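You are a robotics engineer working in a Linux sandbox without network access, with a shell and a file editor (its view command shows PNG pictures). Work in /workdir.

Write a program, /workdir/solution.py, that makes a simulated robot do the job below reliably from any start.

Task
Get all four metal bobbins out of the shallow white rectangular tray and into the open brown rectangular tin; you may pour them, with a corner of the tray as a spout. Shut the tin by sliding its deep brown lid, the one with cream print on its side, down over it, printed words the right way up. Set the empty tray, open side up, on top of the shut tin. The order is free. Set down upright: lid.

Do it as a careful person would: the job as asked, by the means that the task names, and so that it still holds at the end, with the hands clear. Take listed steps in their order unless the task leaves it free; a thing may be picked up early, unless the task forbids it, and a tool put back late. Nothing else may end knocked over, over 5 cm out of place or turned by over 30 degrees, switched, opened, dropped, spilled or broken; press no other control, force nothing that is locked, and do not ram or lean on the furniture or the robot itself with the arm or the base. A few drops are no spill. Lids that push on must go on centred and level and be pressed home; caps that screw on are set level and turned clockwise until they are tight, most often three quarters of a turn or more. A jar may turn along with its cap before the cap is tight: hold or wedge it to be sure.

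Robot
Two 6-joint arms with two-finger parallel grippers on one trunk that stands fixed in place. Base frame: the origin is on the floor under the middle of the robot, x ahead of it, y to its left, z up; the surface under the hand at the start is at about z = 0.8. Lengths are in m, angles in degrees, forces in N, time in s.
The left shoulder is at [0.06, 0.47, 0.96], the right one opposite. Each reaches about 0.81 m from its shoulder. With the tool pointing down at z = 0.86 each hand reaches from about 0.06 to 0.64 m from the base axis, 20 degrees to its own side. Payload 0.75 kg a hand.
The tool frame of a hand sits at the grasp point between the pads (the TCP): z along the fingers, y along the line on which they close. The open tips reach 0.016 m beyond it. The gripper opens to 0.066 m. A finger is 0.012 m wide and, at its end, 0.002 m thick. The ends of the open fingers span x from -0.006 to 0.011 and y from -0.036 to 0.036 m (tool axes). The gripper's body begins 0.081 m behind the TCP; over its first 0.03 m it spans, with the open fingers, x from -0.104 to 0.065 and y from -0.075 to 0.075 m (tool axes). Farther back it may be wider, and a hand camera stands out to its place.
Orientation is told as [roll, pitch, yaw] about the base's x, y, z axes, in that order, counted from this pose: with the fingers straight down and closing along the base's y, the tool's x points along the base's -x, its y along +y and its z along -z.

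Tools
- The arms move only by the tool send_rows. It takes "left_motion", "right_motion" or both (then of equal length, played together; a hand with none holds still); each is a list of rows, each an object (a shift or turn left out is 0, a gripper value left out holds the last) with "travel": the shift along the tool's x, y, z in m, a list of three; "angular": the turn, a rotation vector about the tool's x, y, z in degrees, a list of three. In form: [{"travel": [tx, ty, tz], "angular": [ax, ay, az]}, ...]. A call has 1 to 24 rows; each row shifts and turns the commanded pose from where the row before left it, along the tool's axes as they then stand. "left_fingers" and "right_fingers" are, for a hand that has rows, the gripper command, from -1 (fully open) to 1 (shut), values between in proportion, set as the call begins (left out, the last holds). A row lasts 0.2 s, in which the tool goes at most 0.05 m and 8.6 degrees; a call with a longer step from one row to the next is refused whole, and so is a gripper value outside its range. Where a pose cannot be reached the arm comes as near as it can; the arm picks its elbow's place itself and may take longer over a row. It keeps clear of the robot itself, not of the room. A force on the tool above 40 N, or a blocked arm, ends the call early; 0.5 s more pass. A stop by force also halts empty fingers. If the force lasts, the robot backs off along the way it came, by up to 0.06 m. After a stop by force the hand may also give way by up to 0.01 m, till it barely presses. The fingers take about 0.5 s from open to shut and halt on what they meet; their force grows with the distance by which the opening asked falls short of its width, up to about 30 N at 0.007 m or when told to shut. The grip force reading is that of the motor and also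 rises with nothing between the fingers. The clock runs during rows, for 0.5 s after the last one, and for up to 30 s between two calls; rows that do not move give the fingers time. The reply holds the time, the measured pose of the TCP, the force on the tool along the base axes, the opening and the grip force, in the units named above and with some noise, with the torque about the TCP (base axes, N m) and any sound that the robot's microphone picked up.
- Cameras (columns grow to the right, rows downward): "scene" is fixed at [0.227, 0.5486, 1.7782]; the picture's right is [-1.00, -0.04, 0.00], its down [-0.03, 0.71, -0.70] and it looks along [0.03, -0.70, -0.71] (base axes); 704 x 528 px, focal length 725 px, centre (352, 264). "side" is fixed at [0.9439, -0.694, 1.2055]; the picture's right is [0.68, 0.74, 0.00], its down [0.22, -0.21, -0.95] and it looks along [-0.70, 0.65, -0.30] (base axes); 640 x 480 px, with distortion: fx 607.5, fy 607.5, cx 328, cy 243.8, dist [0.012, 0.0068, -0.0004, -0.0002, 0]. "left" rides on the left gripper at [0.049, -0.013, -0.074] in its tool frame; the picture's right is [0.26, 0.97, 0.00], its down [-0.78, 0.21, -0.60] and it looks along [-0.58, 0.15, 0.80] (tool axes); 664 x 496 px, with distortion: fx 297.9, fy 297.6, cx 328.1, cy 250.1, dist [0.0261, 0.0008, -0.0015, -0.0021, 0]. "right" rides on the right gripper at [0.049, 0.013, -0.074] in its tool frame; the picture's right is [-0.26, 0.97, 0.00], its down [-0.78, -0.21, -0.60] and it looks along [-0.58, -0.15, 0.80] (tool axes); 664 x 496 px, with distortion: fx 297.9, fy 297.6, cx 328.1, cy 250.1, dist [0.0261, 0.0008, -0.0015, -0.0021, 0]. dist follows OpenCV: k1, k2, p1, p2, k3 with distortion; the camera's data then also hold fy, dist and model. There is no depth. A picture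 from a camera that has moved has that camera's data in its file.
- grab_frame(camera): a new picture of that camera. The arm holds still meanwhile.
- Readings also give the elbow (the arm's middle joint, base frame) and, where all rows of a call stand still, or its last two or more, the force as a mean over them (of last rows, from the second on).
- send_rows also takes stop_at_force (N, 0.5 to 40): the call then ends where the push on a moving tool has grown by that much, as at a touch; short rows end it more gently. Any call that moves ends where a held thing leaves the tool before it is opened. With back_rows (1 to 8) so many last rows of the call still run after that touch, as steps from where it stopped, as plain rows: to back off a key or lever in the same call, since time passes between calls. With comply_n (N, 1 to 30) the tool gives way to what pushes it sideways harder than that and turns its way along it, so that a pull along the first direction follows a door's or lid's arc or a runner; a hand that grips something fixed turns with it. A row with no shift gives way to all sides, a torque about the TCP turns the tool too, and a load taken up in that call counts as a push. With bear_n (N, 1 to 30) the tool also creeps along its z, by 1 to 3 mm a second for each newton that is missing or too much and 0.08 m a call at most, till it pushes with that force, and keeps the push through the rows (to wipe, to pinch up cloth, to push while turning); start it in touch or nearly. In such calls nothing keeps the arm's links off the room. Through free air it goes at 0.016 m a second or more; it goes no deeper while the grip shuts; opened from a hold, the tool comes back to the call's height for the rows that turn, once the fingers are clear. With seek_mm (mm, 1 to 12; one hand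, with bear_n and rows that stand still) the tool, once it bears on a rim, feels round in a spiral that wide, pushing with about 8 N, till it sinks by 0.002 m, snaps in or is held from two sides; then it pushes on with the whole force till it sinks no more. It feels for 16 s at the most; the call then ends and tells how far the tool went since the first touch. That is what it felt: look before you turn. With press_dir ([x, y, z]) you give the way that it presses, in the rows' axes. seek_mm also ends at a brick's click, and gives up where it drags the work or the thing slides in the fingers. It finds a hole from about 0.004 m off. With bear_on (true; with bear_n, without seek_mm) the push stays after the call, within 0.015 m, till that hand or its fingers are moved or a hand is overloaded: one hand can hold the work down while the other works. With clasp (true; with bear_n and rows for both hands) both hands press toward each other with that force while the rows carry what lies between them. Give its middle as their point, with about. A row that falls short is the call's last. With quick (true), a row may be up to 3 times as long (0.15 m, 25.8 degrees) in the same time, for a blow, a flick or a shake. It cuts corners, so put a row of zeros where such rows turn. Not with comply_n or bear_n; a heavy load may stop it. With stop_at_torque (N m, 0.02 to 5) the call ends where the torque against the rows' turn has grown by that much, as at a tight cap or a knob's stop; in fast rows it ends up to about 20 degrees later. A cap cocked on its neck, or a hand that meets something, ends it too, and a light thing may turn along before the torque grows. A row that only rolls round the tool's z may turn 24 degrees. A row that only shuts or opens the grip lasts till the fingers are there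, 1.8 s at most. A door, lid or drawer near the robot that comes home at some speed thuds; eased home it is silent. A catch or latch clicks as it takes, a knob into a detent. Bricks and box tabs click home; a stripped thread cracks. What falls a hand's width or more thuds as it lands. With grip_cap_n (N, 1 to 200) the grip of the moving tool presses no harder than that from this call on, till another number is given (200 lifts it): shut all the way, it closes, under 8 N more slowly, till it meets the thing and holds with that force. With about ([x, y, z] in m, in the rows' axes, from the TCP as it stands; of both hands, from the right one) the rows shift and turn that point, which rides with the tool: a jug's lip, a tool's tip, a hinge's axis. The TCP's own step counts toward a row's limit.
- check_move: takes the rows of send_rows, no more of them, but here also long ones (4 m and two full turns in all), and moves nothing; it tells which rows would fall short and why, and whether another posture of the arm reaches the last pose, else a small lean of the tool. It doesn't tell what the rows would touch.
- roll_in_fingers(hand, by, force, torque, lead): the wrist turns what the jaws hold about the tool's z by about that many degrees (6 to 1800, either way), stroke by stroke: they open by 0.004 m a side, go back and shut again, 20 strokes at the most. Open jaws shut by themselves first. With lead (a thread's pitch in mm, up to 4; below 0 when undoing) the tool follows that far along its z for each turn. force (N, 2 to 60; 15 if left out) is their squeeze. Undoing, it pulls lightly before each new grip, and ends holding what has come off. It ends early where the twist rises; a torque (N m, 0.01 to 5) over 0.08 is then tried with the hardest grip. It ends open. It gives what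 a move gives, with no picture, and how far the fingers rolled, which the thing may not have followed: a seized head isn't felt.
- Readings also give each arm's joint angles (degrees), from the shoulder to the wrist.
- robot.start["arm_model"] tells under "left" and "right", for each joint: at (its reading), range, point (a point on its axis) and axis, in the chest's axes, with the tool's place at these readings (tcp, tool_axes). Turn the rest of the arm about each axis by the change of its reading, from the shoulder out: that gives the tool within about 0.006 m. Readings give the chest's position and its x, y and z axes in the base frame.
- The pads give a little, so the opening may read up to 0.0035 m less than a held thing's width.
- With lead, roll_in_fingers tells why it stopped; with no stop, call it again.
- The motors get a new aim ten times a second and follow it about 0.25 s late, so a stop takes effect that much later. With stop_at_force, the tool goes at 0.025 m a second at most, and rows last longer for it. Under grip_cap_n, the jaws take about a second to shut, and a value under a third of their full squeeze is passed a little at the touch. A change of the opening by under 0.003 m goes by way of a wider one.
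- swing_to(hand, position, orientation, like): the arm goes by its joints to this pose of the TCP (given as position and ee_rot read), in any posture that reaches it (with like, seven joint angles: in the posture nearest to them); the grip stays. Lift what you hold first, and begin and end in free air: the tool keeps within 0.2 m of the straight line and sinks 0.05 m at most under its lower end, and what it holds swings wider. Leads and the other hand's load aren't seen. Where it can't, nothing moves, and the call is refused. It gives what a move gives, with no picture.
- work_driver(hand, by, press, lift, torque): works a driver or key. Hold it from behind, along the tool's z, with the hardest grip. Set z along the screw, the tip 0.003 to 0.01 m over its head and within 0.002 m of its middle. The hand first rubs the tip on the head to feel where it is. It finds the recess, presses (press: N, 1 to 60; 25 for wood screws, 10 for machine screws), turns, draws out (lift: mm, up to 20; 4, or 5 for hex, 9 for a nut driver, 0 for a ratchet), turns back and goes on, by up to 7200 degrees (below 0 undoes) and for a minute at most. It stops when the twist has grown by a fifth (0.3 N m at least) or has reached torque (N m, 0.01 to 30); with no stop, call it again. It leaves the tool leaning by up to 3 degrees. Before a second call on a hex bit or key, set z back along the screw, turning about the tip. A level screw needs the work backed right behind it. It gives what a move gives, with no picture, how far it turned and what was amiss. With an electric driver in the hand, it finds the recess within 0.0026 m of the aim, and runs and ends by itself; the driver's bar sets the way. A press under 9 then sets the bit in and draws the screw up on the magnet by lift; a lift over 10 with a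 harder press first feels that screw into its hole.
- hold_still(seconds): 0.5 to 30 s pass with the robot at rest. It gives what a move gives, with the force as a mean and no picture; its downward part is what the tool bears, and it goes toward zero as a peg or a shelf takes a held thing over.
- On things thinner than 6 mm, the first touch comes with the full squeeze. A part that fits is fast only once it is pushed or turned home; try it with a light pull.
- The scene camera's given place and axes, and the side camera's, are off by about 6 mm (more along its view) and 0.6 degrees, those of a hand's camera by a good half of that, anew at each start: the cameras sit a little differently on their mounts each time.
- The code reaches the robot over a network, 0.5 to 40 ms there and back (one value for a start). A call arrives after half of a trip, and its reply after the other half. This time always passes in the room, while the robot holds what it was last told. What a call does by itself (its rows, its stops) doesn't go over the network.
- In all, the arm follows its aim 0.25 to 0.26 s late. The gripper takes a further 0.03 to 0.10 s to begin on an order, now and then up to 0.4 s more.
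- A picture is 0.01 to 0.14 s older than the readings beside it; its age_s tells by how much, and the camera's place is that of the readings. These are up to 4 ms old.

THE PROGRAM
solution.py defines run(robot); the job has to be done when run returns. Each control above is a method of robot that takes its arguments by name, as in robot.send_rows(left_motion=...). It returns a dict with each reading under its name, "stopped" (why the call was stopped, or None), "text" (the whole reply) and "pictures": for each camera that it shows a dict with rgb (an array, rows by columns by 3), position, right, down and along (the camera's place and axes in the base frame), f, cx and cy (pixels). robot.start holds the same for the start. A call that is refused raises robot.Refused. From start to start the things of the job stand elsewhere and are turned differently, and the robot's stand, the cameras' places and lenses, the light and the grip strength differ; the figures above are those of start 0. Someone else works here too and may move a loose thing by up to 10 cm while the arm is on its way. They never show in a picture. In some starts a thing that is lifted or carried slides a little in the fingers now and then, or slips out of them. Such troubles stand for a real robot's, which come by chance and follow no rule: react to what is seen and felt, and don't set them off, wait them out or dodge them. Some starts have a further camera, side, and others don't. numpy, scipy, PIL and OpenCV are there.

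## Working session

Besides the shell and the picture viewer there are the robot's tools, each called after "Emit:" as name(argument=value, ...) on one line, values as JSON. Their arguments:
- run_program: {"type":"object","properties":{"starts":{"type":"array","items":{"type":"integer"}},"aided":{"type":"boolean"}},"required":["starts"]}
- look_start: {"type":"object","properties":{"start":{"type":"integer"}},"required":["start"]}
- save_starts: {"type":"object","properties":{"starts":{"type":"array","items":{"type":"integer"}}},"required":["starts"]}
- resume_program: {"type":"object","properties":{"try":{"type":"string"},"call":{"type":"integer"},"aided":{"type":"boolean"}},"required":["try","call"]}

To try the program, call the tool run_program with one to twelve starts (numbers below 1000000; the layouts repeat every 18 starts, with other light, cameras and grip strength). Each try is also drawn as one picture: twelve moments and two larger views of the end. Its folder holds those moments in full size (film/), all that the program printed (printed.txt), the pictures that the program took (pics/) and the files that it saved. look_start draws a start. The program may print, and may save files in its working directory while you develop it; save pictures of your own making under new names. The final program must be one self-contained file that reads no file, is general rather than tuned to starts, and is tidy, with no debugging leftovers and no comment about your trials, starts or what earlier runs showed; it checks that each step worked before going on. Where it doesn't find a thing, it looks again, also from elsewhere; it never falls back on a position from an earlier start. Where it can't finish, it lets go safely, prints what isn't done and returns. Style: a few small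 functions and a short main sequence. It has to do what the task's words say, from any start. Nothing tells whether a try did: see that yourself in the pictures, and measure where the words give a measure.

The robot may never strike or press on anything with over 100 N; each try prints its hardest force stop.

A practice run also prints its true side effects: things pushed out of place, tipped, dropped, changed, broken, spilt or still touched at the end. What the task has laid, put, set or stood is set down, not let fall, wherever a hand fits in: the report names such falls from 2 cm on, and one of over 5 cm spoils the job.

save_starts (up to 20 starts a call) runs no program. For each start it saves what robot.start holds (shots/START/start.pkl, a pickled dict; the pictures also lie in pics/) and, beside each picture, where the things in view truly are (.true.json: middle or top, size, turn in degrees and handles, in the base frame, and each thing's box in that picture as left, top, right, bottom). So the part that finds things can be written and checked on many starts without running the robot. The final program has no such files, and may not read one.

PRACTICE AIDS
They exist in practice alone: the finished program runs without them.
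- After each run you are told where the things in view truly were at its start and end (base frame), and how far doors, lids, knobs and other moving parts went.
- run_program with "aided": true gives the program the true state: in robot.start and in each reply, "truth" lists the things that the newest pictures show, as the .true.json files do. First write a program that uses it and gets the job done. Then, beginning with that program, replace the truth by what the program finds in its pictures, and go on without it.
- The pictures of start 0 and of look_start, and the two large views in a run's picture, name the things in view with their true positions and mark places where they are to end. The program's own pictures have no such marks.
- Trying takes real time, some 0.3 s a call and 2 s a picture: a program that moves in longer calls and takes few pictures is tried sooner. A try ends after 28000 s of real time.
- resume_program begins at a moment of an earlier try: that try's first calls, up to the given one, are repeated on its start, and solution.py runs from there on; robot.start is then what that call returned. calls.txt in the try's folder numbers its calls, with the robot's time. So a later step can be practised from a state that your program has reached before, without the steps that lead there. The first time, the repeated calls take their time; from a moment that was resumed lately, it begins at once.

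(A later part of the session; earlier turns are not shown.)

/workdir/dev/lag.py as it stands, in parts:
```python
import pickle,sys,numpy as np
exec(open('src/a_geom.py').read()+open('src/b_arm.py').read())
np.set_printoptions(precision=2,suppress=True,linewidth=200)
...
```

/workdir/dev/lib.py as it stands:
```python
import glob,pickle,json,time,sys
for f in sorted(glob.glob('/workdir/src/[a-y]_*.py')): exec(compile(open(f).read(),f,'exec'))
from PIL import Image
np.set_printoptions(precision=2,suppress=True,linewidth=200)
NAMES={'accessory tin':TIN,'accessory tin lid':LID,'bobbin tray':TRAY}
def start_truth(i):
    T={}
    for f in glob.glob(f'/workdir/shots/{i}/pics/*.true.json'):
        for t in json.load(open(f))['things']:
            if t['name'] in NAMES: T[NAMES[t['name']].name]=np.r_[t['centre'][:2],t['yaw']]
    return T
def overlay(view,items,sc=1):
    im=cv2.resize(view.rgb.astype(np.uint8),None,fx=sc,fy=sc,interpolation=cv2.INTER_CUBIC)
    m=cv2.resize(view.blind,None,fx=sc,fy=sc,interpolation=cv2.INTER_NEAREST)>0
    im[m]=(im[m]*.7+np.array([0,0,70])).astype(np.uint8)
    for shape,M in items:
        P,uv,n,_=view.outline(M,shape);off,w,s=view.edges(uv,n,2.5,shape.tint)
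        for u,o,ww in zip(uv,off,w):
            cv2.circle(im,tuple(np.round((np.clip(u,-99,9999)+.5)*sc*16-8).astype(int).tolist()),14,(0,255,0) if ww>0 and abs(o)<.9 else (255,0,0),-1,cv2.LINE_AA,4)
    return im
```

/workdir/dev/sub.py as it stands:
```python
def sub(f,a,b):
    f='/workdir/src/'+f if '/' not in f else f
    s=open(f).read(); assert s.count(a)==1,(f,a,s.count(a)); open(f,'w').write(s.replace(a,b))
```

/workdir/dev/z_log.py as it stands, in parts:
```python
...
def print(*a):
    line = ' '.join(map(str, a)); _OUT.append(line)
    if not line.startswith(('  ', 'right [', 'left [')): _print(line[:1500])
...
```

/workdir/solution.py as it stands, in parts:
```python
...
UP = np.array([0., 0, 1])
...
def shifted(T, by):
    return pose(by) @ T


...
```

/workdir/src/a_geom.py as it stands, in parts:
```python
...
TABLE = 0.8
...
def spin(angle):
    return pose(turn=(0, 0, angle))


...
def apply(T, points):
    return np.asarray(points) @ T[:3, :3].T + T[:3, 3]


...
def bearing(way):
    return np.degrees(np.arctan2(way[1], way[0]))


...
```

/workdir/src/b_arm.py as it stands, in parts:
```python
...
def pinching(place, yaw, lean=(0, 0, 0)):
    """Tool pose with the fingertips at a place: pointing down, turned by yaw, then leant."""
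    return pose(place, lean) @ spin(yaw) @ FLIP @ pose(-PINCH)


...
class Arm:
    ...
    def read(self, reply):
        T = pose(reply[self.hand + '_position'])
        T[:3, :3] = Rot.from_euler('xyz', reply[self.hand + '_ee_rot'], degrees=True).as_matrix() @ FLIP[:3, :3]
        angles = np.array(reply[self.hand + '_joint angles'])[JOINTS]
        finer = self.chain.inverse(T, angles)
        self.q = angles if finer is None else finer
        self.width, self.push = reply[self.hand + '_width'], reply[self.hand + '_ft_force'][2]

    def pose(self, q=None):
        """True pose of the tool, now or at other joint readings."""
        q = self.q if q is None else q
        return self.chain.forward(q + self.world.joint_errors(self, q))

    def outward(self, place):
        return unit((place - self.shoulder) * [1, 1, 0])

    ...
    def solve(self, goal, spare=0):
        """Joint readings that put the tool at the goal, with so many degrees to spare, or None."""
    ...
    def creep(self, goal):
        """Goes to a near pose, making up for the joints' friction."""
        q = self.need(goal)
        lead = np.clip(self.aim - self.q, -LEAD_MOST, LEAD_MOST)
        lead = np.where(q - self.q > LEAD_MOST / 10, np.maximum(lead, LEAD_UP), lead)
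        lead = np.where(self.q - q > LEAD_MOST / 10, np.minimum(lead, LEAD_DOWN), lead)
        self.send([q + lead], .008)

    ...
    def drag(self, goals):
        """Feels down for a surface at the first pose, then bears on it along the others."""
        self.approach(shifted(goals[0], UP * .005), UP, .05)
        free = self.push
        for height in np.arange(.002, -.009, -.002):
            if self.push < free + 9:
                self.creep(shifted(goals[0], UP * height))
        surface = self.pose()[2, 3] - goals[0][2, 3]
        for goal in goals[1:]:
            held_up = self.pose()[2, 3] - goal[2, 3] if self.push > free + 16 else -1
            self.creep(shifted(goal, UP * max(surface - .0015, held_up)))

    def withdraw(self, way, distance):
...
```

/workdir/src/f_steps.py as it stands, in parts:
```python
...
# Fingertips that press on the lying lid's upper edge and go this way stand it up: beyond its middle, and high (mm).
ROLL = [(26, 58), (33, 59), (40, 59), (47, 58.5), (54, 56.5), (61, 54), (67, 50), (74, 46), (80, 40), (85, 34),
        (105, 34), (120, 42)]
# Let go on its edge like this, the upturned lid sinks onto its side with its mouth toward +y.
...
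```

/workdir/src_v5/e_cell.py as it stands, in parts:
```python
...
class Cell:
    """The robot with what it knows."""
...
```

Emit:
run_program(starts=[177,182,176], aided=true)

```text
start 177: the program ran to its end; ended at 352 s after 219 calls; force stops 2, the hardest at 42 N; side effects: none; picture: runs/023_start177/film.png
truly, at the start (base frame, m): full bobbin middle [0.363, 0.01, 0.809], turned -90.0 degrees; accessory tin middle [0.435, -0.228, 0.837], turned -45.0 degrees; empty bobbin middle [0.363, -0.04, 0.809], turned -90.0 degrees; empty bobbin middle [0.397, -0.04, 0.809], turned -90.0 degrees; full bobbin middle [0.397, 0.01, 0.809], turned -90.0 degrees; accessory tin lid middle [0.372, -0.345, 0.837], turned 166.0 degrees; bobbin tray middle [0.38, -0.015, 0.806], turned -90.0 degrees; leather tab middle [0.56, -0.01, 0.801], turned -83.0 degrees; leather strap middle [0.575, 0.05, 0.801], turned -95.0 degrees; leather strap middle [0.58, 0.11, 0.801], turned -86.0 degrees
truly, at the end (base frame, m): full bobbin middle [0.363, 0.01, 0.809], turned -90.0 degrees; accessory tin middle [0.435, -0.228, 0.837], turned -45.0 degrees; empty bobbin middle [0.363, -0.04, 0.809], turned -90.0 degrees; empty bobbin middle [0.397, -0.04, 0.809], turned -90.0 degrees; full bobbin middle [0.397, 0.01, 0.809], turned -90.0 degrees; accessory tin lid middle [0.288, -0.33, 0.829], turned -127.0 degrees; bobbin tray middle [0.38, -0.015, 0.806], turned -90.0 degrees; leather panel middle [0.57, -0.4, 0.801], turned -87.0 degrees
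LOC 3 [0] [  0.38  -0.35 -14.69] ([0.372, -0.345, 0.837], 166.0, 0)
SAB laid
LOC 44 [1] [ 0.32 -0.35 57.54] ([0.32, -0.354, 0.829], -122.0, 90)
the lid has turned over
DRAG 90/-0/8 90/-0/8 90/-0/13 90/2/18 94/1/2 102/2/3 111/3/7 118/3/21 138/-2/7 150/-1/6 174/-1/5 180/1/7 180/0/7 180/0/-5 180/0/-5
LOC 76 [2] [ 0.3  -0.34 58.3 ] ([0.294, -0.34, 0.837], -122.0, 180)
the lid has turned over
LOC 122 [1] [ 0.31 -0.34 54.12] ([0.304, -0.338, 0.829], -126.0, 90)
the lid has turned over
DRAG 90/0/7 90/0/7 90/-0/11 90/2/17 90/1/1 90/1/1 87/2/2 89/3/18
stopped in row 2 (right hand): the force on the tool passed its limit at 42 N (the readings are from after the stop); the commanded pose is now the measured one
LOC 145 [1] [ 0.29 -0.33 49.45] ([0.288, -0.327, 0.829], -131.0, 90)
the lid has turned over
DRAG 90/-0/7 90/0/6 90/1/8 90/2/19 89/1/20 80/3/33 67/0/17 63/4/30 70/-9/4 90/-1/7 90/0/7 90/1/7 90/0/6 90/-1/3 90/-2/-10
LOC 174 [1] [ 0.3  -0.34 51.92] ([0.295, -0.338, 0.829], -128.0, 90)
the lid has turned over
DRAG 90/-1/8 90/0/7 90/0/18 88/1/19 85/2/21 78/4/30 68/-0/19
stopped in row 2 (right hand): the force on the tool passed its limit at 40 N (the readings are from after the stop); the commanded pose is now the measured one
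LOC 196 [1] [ 0.29 -0.33 53.61] ([0.285, -0.325, 0.829], -126.0, 90)
the lid has turned over
DRAG 90/-1/8 90/-0/7 90/0/13 90/2/19 88/0/21 78/3/8 73/3/13 64/4/24 57/-1/16 90/-5/7 90/-1/-3 90/1/6 90/-0/7
the right arm fell short
Traceback (most recent call last):
  File "solution.py", line 1388, in run
    try: _run(_ST['spy'])
         ~~~~^^^^^^^^^^^^
  File "solution.py", line 1427, in _sab
    persist(cell, step, LID); finish(cell)
    ~~~~~~~^^^^^^^^^^^^^^^^^
  File "solution.py", line 1276, in persist
    step(cell)
    ~~~~^^^^^^
  File "solution.py", line 1425, in step
    if cell.mishaps > 9: raise KeyError
                         ^^^^^^^^^^^^^^
KeyError

real 540 cpu 78 calls 219

start 182: the program ran to its end; ended at 394 s after 260 calls; force stops 0; side effects: none; picture: runs/023_start182/film.png
truly, at the start (base frame, m): full bobbin middle [0.363, 0.263, 0.809], turned -90.0 degrees; accessory tin middle [0.298, 0.047, 0.837], turned 100.0 degrees; empty bobbin middle [0.363, 0.213, 0.809], turned -90.0 degrees; empty bobbin middle [0.397, 0.213, 0.809], turned -90.0 degrees; full bobbin middle [0.397, 0.263, 0.809], turned -90.0 degrees; accessory tin lid middle [0.482, -0.124, 0.837], turned 78.0 degrees; bobbin tray middle [0.38, 0.238, 0.806], turned -90.0 degrees; leather strap middle [0.575, 0.303, 0.801], turned -95.0 degrees; leather tab middle [0.56, 0.243, 0.801], turned -83.0 degrees; leather strap middle [0.58, 0.363, 0.801], turned -86.0 degrees; heavy thread spool middle [0.67, 0.203, 0.822], turned -90.0 degrees; repair ticket middle [0.734, 0.465, 0.801]
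truly, at the end (base frame, m): full bobbin middle [0.363, 0.263, 0.809], turned -90.0 degrees; accessory tin middle [0.298, 0.047, 0.837], turned 100.0 degrees; empty bobbin middle [0.363, 0.213, 0.809], turned -90.0 degrees; empty bobbin middle [0.397, 0.213, 0.809], turned -90.0 degrees; full bobbin middle [0.397, 0.263, 0.809], turned -90.0 degrees; accessory tin lid middle [0.373, -0.133, 0.829], turned 127.0 degrees; bobbin tray middle [0.38, 0.238, 0.806], turned -90.0 degrees; leather panel middle [0.57, -0.3, 0.801], turned -87.0 degrees; leather strap middle [0.58, 0.363, 0.801], turned -86.0 degrees; leather strap middle [0.575, 0.303, 0.801], turned -95.0 degrees; leather tab middle [0.56, 0.243, 0.801], turned -83.0 degrees
LOC 3 [0] [ 0.48 -0.15 82.38] ([0.482, -0.124, 0.837], 78.0, 0)
SAB laid
LOC 42 [] [  0.44  -0.1  118.93] ([0.393, -0.124, 0.829], 124.0, 90)
the right arm fell short
LOC 49 [1] [  0.4   -0.12 124.15] ([0.393, -0.124, 0.829], 124.0, 90)
the lid has turned over
DRAG 90/-2/6 90/-0/14 90/3/17 90/5/21 90/7/20 90/9/33 100/-1/5 106/-0/6 113/-0/6 122/-0/5 133/-2/1 146/-5/-2 146/-2/-4 146/1/-3 146/2/-3 146/-2/-4 146/1/-6
LOC 83 [2] [  0.37  -0.15 124.  ] ([0.367, -0.139, 0.847], 124.0, 146)
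the lid has turned over
LOC 117 [1] [  0.38  -0.13 122.7 ] ([0.372, -0.134, 0.829], 122.0, 90)
the lid has turned over
DRAG 90/-3/6 90/-0/5 90/1/10 90/3/13 90/5/19 89/0/2 86/1/2 82/2/6 76/5/8 68/7/14 63/10/27 51/-4/1 90/3/4 90/-1/6 90/-4/-4 90/-1/-4
LOC 146 [1] [  0.38  -0.14 123.43] ([0.366, -0.141, 0.829], 123.0, 90)
the lid has turned over
DRAG 90/0/6 90/-1/5 90/1/7 90/3/14 90/5/21 88/1/2 83/2/2 77/3/5 69/5/8 66/7/14 41/0/3 90/-6/-4 90/0/-3 90/1/-4 90/0/-4 90/-2/-6
LOC 175 [1] [  0.38  -0.14 123.26] ([0.368, -0.138, 0.829], 123.0, 90)
the lid has turned over
DRAG 90/-2/7 90/1/6 90/1/9 90/3/16 86/1/4 76/3/5 71/3/8 62/4/9 58/6/15 90/-3/6 90/-3/-4 90/0/-3 90/1/-4 90/-1/-4 90/1/-5
LOC 203 [1] [  0.39  -0.13 126.65] ([0.374, -0.131, 0.829], 126.0, 90)
the lid has turned over
DRAG 90/-0/7 90/0/6 90/1/10 90/3/17 86/1/3 77/3/7 70/3/7 64/4/10 54/4/9 89/1/6 90/-3/-2 90/-1/-4 90/-1/-3 90/0/-4 90/-1/-5
LOC 231 [1] [  0.39  -0.13 126.72] ([0.378, -0.126, 0.829], 126.0, 90)
the lid has turned over
DRAG 90/-1/4 90/1/6 90/1/13 90/3/14 90/5/16 87/1/4 80/3/3 76/3/6 70/5/8 63/7/15 58/10/26 88/-8/-3 90/0/6 90/1/5 90/-4/-4 90/-1/-5
LOC 260 [1] [  0.38  -0.13 127.15] ([0.373, -0.133, 0.829], 127.0, 90)
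the lid has turned over
Traceback (most recent call last):
  File "solution.py", line 1388, in run
    try: _run(_ST['spy'])
         ~~~~^^^^^^^^^^^^
  File "solution.py", line 1427, in _sab
    persist(cell, step, LID); finish(cell)
    ~~~~~~~^^^^^^^^^^^^^^^^^
  File "solution.py", line 1276, in persist
    step(cell)
    ~~~~^^^^^^
  File "solution.py", line 1425, in step
    if cell.mishaps > 9: raise KeyError
                         ^^^^^^^^^^^^^^
KeyError

real 595 cpu 77 calls 260

start 176: the program ran to its end; ended at 469 s after 329 calls; force stops 0; side effects: none; picture: runs/023_start176/film.png
truly, at the start (base frame, m): full bobbin middle [0.242, 0.185, 0.809], turned -90.0 degrees; accessory tin middle [0.274, 0.004, 0.837], turned 40.0 degrees; empty bobbin middle [0.242, 0.135, 0.809], turned -90.0 degrees; empty bobbin middle [0.276, 0.135, 0.809], turned -90.0 degrees; full bobbin middle [0.276, 0.185, 0.809], turned -90.0 degrees; accessory tin lid middle [0.316, -0.203, 0.837], turned 20.0 degrees; bobbin tray middle [0.259, 0.16, 0.806], turned -90.0 degrees; leather tab middle [0.439, 0.165, 0.801], turned -83.0 degrees; leather strap middle [0.454, 0.225, 0.801], turned -95.0 degrees; leather strap middle [0.459, 0.285, 0.801], turned -86.0 degrees; heavy thread spool middle [0.549, 0.125, 0.822], turned -90.0 degrees
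truly, at the end (base frame, m): full bobbin middle [0.242, 0.185, 0.809], turned -90.0 degrees; accessory tin middle [0.274, 0.004, 0.837], turned 40.0 degrees; empty bobbin middle [0.242, 0.135, 0.809], turned -90.0 degrees; empty bobbin middle [0.276, 0.135, 0.809], turned -90.0 degrees; full bobbin middle [0.276, 0.185, 0.809], turned -90.0 degrees; accessory tin lid middle [0.418, -0.129, 0.837], turned -152.0 degrees; bobbin tray middle [0.259, 0.16, 0.806], turned -90.0 degrees; leather panel middle [0.57, -0.3, 0.801], turned -87.0 degrees; heavy thread spool middle [0.549, 0.125, 0.822], turned -90.0 degrees; leather tab middle [0.439, 0.165, 0.801], turned -83.0 degrees; nail brush middle [0.72, -0.28, 0.817], turned -85.0 degrees; leather strap middle [0.459, 0.285, 0.801], turned -86.0 degrees; leather wax tin middle [0.56, -0.45, 0.811], turned -90.0 degrees; leather strap middle [0.454, 0.225, 0.801], turned -95.0 degrees
0/-0/6 90/1/9 90/3/15 91/1/7 105/3/12 118/3/12 125/3/14 180/-14/6 180/-7/-4 180/1/-1 180/3/2 180/1/2 180/-2/-1 180/-1/-1
LOC 75 [2] [   0.41   -0.13 -124.13] ([0.41, -0.134, 0.837], -124.0, 180)
the lid has turned over
LOC 106 [1] [   0.42   -0.15 -152.  ] ([0.419, -0.151, 0.829], -152.0, 90)
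the lid has turned over
DRAG 90/-0/6 90/-2/7 90/0/7 90/2/9 90/4/20 90/0/18 76/2/22 64/2/18 56/2/23 5/-18/6 0/-5/-4 0/-1/-2 0/1/4 0/-2/2 0/-2/1 0/-5/-9
LOC 133 [0] [   0.43   -0.16 -151.53] ([0.428, -0.166, 0.837], -152.0, 0)
SAB laid
LOC 164 [1] [   0.41   -0.1  -152.6 ] ([0.411, -0.099, 0.829], -153.0, 90)
the lid has turned over
DRAG 90/-3/3 90/-2/10 90/1/7 90/3/8 90/5/21 91/0/3 95/1/4 103/2/6 111/4/12 122/4/15 142/-3/6 163/-4/4 168/-1/5 180/-0/6 180/-4/-3 180/-3/-4
LOC 193 [2] [   0.43   -0.13 -151.54] ([0.428, -0.129, 0.837], -152.0, 180)
the lid has turned over
LOC 220 [1] [   0.42   -0.1  -149.54] ([0.415, -0.106, 0.829], -150.0, 90)
the lid has turned over
DRAG 90/-0/6 90/-1/5 90/1/4 90/3/8 90/4/17 90/1/15 76/3/15 62/2/18 37/-10/4 90/-7/-2 90/1/-3 90/0/-2 90/4/5 90/1/5 90/-5/4 90/-8/-7
LOC 249 [1] [   0.4    -0.08 -149.05] ([0.402, -0.088, 0.829], -150.0, 90)
the lid has turned over
DRAG 90/0/7 90/1/6 90/1/7 90/3/14 90/4/18 90/1/16 75/3/5 69/3/5 90/1/5 90/-3/5 90/-0/4 90/-3/5 90/-0/4 90/0/6 90/-3/-3 90/-3/-4
LOC 279 [1] [   0.4    -0.09 -151.52] ([0.404, -0.093, 0.829], -152.0, 90)
the lid has turned over
DRAG 90/0/4 90/-2/6 90/1/5 90/3/15 90/5/18 89/1/13 81/2/2 76/3/7 87/5/6 90/5/16 87/10/24 61/-2/14 29/-14/6 0/-6/-4 0/0/-3 0/-2/-6
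LOC 306 [0] [   0.42   -0.13 -151.07] ([0.42, -0.129, 0.837], -152.0, 0)
Traceback (most recent call last):
  File "solution.py", line 1388, in run
    try: _run(_ST['spy'])
         ~~~~^^^^^^^^^^^^
  File "solution.py", line 1427, in _sab
    persist(cell, step, LID); finish(cell)
    ~~~~~~~^^^^^^^^^^^^^^^^^
  File "solution.py", line 1276, in persist
    step(cell)
    ~~~~^^^^^^
  File "solution.py", line 1426, in step
    shut_tin(cell)
    ~~~~~~~~^^^^^^
  File "solution.py", line 1240, in shut_tin
    bring(cell, LID, TIN, list(hooking()))
    ~~~~~^^^^^^^^^^^^^^^^^^^^^^^^^^^^^^^^^
  File "solution.py", line 1068, in bring
    world, arm = cell.world, take(cell, box, base, paths)
                             ~~~~^^^^^^^^^^^^^^^^^^^^^^^^
  File "solution.py", line 1404, in take
    if _K['n'] == 2: put_back(cell, arm); raise KeyError
                                          ^^^^^^^^^^^^^^
KeyError

real 731 cpu 85 calls 329
```

```bash
cd /workdir; python3 - <<'E'
exec(open('/workdir/dev/sub.py').read())
sub('b_arm.py','''            held_up = self.pose()[2, 3] - goal[2, 3] if self.push > free + 16 else -1
            self.creep(shifted(goal, UP * max(surface - .0015, held_up)))
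''','''            above = self.pose()[2, 3] - goal[2, 3]
            sunk = np.clip(above - .003, surface - .012, surface - .002)
            self.creep(shifted(goal, UP * (above if self.push > free + 20 else sunk)))
''')
sub('f_steps.py','''ROLL = [(26, 58), (33, 59), (40, 59), (47, 58.5), (54, 56.5), (61, 54), (67, 50), (74, 46), (80, 40), (85, 34),
        (105, 34), (120, 42)]''','''ROLL = [(26, 58), (33, 59), (40, 59), (47, 59), (54, 58), (61, 55), (67, 49), (70, 41), (72, 32), (90, 32), (115, 38)]''')
E
sh dev/build.sh; cat dev/sab7.py >> solution.py; python3 -m py_compile solution.py
```

```text
1394 solution.py
```

Emit:
run_program(starts=[177,182], aided=true)

```text
start 177: the program ran to its end; ended at 336 s after 198 calls; force stops 2, the hardest at 52 N; side effects: none; picture: runs/024_start177/film.png
truly, at the start (base frame, m): full bobbin middle [0.363, 0.01, 0.809], turned -90.0 degrees; accessory tin middle [0.435, -0.228, 0.837], turned -45.0 degrees; empty bobbin middle [0.363, -0.04, 0.809], turned -90.0 degrees; empty bobbin middle [0.397, -0.04, 0.809], turned -90.0 degrees; full bobbin middle [0.397, 0.01, 0.809], turned -90.0 degrees; accessory tin lid middle [0.372, -0.345, 0.837], turned 166.0 degrees; bobbin tray middle [0.38, -0.015, 0.806], turned -90.0 degrees; leather tab middle [0.56, -0.01, 0.801], turned -83.0 degrees; leather strap middle [0.575, 0.05, 0.801], turned -95.0 degrees; leather strap middle [0.58, 0.11, 0.801], turned -86.0 degrees
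truly, at the end (base frame, m): full bobbin middle [0.363, 0.01, 0.809], turned -90.0 degrees; accessory tin middle [0.435, -0.228, 0.837], turned -45.0 degrees; empty bobbin middle [0.363, -0.04, 0.809], turned -90.0 degrees; empty bobbin middle [0.397, -0.04, 0.809], turned -90.0 degrees; full bobbin middle [0.397, 0.01, 0.809], turned -90.0 degrees; accessory tin lid middle [0.277, -0.32, 0.829], turned -131.0 degrees; bobbin tray middle [0.38, -0.015, 0.806], turned -90.0 degrees; leather panel middle [0.57, -0.4, 0.801], turned -87.0 degrees
LOC 3 [0] [  0.38  -0.35 -14.66] ([0.372, -0.345, 0.837], 166.0, 0)
SAB laid
LOC 44 [1] [ 0.33 -0.36 57.86] ([0.329, -0.358, 0.829], -122.0, 90)
the lid has turned over
DRAG 90/-1/7 90/0/7 90/0/10 90/2/18 91/3/27 98/4/32 117/-0/4 119/2/15 135/-1/8 144/-0/6 180/-0/7 180/-0/8 180/-0/-2 180/0/-4
LOC 75 [2] [ 0.31 -0.35 58.06] ([0.31, -0.347, 0.837], -122.0, 180)
the lid has turned over
LOC 129 [1] [ 0.29 -0.32 53.63] ([0.284, -0.324, 0.829], -126.0, 90)
the lid has turned over
DRAG 90/-0/7 90/-1/7 90/0/9 90/2/18 88/4/25
stopped in row 2 (right hand): the force on the tool passed its limit at 42 N (the readings are from after the stop); the commanded pose is now the measured one
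LOC 150 [1] [ 0.28 -0.32 52.28] ([0.277, -0.317, 0.829], -128.0, 90)
the lid has turned over
DRAG 90/-1/6 90/-2/7 90/0/11 90/2/18 89/3/28 89/0/-1 88/3/7 85/4/20
stopped in row 2 (right hand): the force on the tool passed its limit at 52 N (the readings are from after the stop); the commanded pose is now the measured one
LOC 172 [1] [ 0.27 -0.3  53.63] ([0.262, -0.304, 0.829], -126.0, 90)
the lid has turned over
DRAG 90/-0/7 90/0/8 90/0/9 90/2/22 89/3/31 80/2/15 66/3/33 62/-1/25 43/-1/10 85/-8/6 90/-0/6 90/1/6
the right arm fell short
LOC 198 [1] [ 0.28 -0.32 48.74] ([0.277, -0.32, 0.829], -131.0, 90)
the lid has turned over
Traceback (most recent call last):
  File "solution.py", line 1388, in run
    try: _run(_ST['spy'])
         ~~~~^^^^^^^^^^^^
  File "solution.py", line 1427, in _sab
    persist(cell, step, LID); finish(cell)
    ~~~~~~~^^^^^^^^^^^^^^^^^
  File "solution.py", line 1276, in persist
    step(cell)
    ~~~~^^^^^^
  File "solution.py", line 1425, in step
    if cell.mishaps > 9: raise KeyError
                         ^^^^^^^^^^^^^^
KeyError

real 642 cpu 87 calls 198

start 182: the program ran to its end; ended at 85 s after 41 calls; force stops 0; side effects: none; picture: runs/024_start182/film.png
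truly, at the start (base frame, m): full bobbin middle [0.363, 0.263, 0.809], turned -90.0 degrees; accessory tin middle [0.298, 0.047, 0.837], turned 100.0 degrees; empty bobbin middle [0.363, 0.213, 0.809], turned -90.0 degrees; empty bobbin middle [0.397, 0.213, 0.809], turned -90.0 degrees; full bobbin middle [0.397, 0.263, 0.809], turned -90.0 degrees; accessory tin lid middle [0.482, -0.124, 0.837], turned 78.0 degrees; bobbin tray middle [0.38, 0.238, 0.806], turned -90.0 degrees; leather strap middle [0.575, 0.303, 0.801], turned -95.0 degrees; leather tab middle [0.56, 0.243, 0.801], turned -83.0 degrees; leather strap middle [0.58, 0.363, 0.801], turned -86.0 degrees; heavy thread spool middle [0.67, 0.203, 0.822], turned -90.0 degrees; repair ticket middle [0.734, 0.465, 0.801]
truly, at the end (base frame, m): full bobbin middle [0.363, 0.263, 0.809], turned -90.0 degrees; accessory tin middle [0.298, 0.047, 0.837], turned 100.0 degrees; empty bobbin middle [0.363, 0.213, 0.809], turned -90.0 degrees; empty bobbin middle [0.397, 0.213, 0.809], turned -90.0 degrees; full bobbin middle [0.397, 0.263, 0.809], turned -90.0 degrees; accessory tin lid middle [0.381, -0.133, 0.829], turned 123.0 degrees; bobbin tray middle [0.38, 0.238, 0.806], turned -90.0 degrees; leather panel middle [0.57, -0.3, 0.801], turned -87.0 degrees; leather wax tin middle [0.56, -0.45, 0.811], turned -90.0 degrees; nail brush middle [0.72, -0.28, 0.817], turned -85.0 degrees; leather strap middle [0.58, 0.363, 0.801], turned -86.0 degrees; leather strap middle [0.575, 0.303, 0.801], turned -95.0 degrees; leather tab middle [0.56, 0.243, 0.801], turned -83.0 degrees
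LOC 3 [0] [ 0.48 -0.15 82.4 ] ([0.482, -0.124, 0.837], 78.0, 0)
Traceback (most recent call last):
  File "solution.py", line 1388, in run
    try: _run(_ST['spy'])
         ~~~~^^^^^^^^^^^^
  File "solution.py", line 1427, in _sab
    persist(cell, step, LID); finish(cell)
    ~~~~~~~^^^^^^^^^^^^^^^^^
  File "solution.py", line 1276, in persist
    step(cell)
    ~~~~^^^^^^
  File "solution.py", line 1426, in step
    shut_tin(cell)
    ~~~~~~~~^^^^^^
  File "solution.py", line 1240, in shut_tin
    bring(cell, LID, TIN, list(hooking()))
    ~~~~~^^^^^^^^^^^^^^^^^^^^^^^^^^^^^^^^^
  File "solution.py", line 1068, in bring
    world, arm = cell.world, take(cell, box, base, paths)
                             ~~~~^^^^^^^^^^^^^^^^^^^^^^^^
  File "solution.py", line 1407, in take
    fetch(cell, LID, KEELED); cell.mishaps = 0; raise Trouble('SAB laid')
    ~~~~~^^^^^^^^^^^^^^^^^^^
  File "solution.py", line 1093, in fetch
    return shift(cell, box, [lowering(pose(place, (0, 0, yaw)) @ rest) for yaw in range(0, 360, 30)])
  File "solution.py", line 1078, in shift
    arm = cell.holder(box) or take(cell, box, box, inv(cell.world.pose(box)) @ np.array(paths))
                                                       ~~~~~~~~~~~~~~~^^^^^
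  File "solution.py", line 592, in pose
    return pose((*place[:2], self.levels[box]), (0, 0, place[2]))
                             ~~~~~~~~~~~^^^^^
KeyError: <<run_path>.Box object at 0x7f08f4937750>

real 152 cpu 19 calls 41
```

```bash
cd /workdir; cat > dev/t27.py <<'E'
exec(open('/workdir/dev/t7.py').read().split("if __name__")[0])
s=pickle.load(open('shots/0/start.pkl','rb'));cell=Cell(SimpleNamespace(start=s));arm=cell.arms[0]
print('lean direction from outward:',*range(-180,180,30))
for lean,z in((40,.096),(50,.063),(50,.037)):
  for x,y in((.34,0),(.34,-.12),(.4,-.12),(.34,-.24),(.4,-.24),(.34,-.36),(.4,-.36)):
    p=np.array([x,y,TABLE+z]);o=''
    for d in range(-180,180,30):
        yaw=bearing(arm.outward(p))+d
        ok=[all(arm.solve(U,6) is not None for U in (T,T@pose(-.1*UP),shifted(T,.1*UP))) for T in [pinching(p,yaw+f,apply(spin(yaw),(0,-lean,0))) for f in(0,180)]]
        o+=' '+''.join('.#'[k] for k in ok)
    print(lean,z,x,y,o)
E
OMP_NUM_THREADS=1 python3 dev/t27.py
```

```text
lean direction from outward: -180 -150 -120 -90 -60 -30 0 30 60 90 120 150
40 0.096 0.34 0  .. .. .. .. ## ## #. ## ## .. .. ..
40 0.096 0.34 -0.12  .. .. .. ## ## ## #. ## ## ## .. ..
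40 0.096 0.4 -0.12  .. .. .. ## ## ## #. ## ## ## .. ..
40 0.096 0.34 -0.24  .. .. ## ## ## ## #. ## ## ## ## ..
40 0.096 0.4 -0.24  .. .. .. ## ## ## #. ## ## ## .. ..
40 0.096 0.34 -0.36  .. ## ## ## ## ## #. ## ## ## ## ##
40 0.096 0.4 -0.36  .. .. ## ## ## ## #. ## ## ## ## ..
50 0.063 0.34 0  .. .. .. .. ## ## #. ## ## .. .. ..
50 0.063 0.34 -0.12  .. .. .. ## ## .. #. .. ## ## .. ..
50 0.063 0.4 -0.12  .. .. .. ## ## .. #. .. ## ## .. ..
50 0.063 0.34 -0.24  .. .. ## ## ## .. #. .. ## ## ## ..
50 0.063 0.4 -0.24  .. .. .. ## ## .. .. .. ## ## .. ..
50 0.063 0.34 -0.36  .. .. ## ## ## .. #. .. ## ## ## ..
50 0.063 0.4 -0.36  .. .. ## ## ## .. #. .. ## ## ## ..
50 0.037 0.34 0  .. .. .. .. ## .. #. .. ## .. .. ..
50 0.037 0.34 -0.12  .. .. .. ## ## .. #. .. ## ## .. ..
50 0.037 0.4 -0.12  .. .. .. ## ## .. #. .. ## ## .. ..
50 0.037 0.34 -0.24  .. .. ## ## ## .. #. .. ## ## ## ..
50 0.037 0.4 -0.24  .. .. .. ## ## .. #. .. ## ## .. ..
50 0.037 0.34 -0.36  .. .. ## ## ## .. .. .. ## ## ## ..
50 0.037 0.4 -0.36  .. .. ## ## ## .. #. .. ## ## ## ..
```

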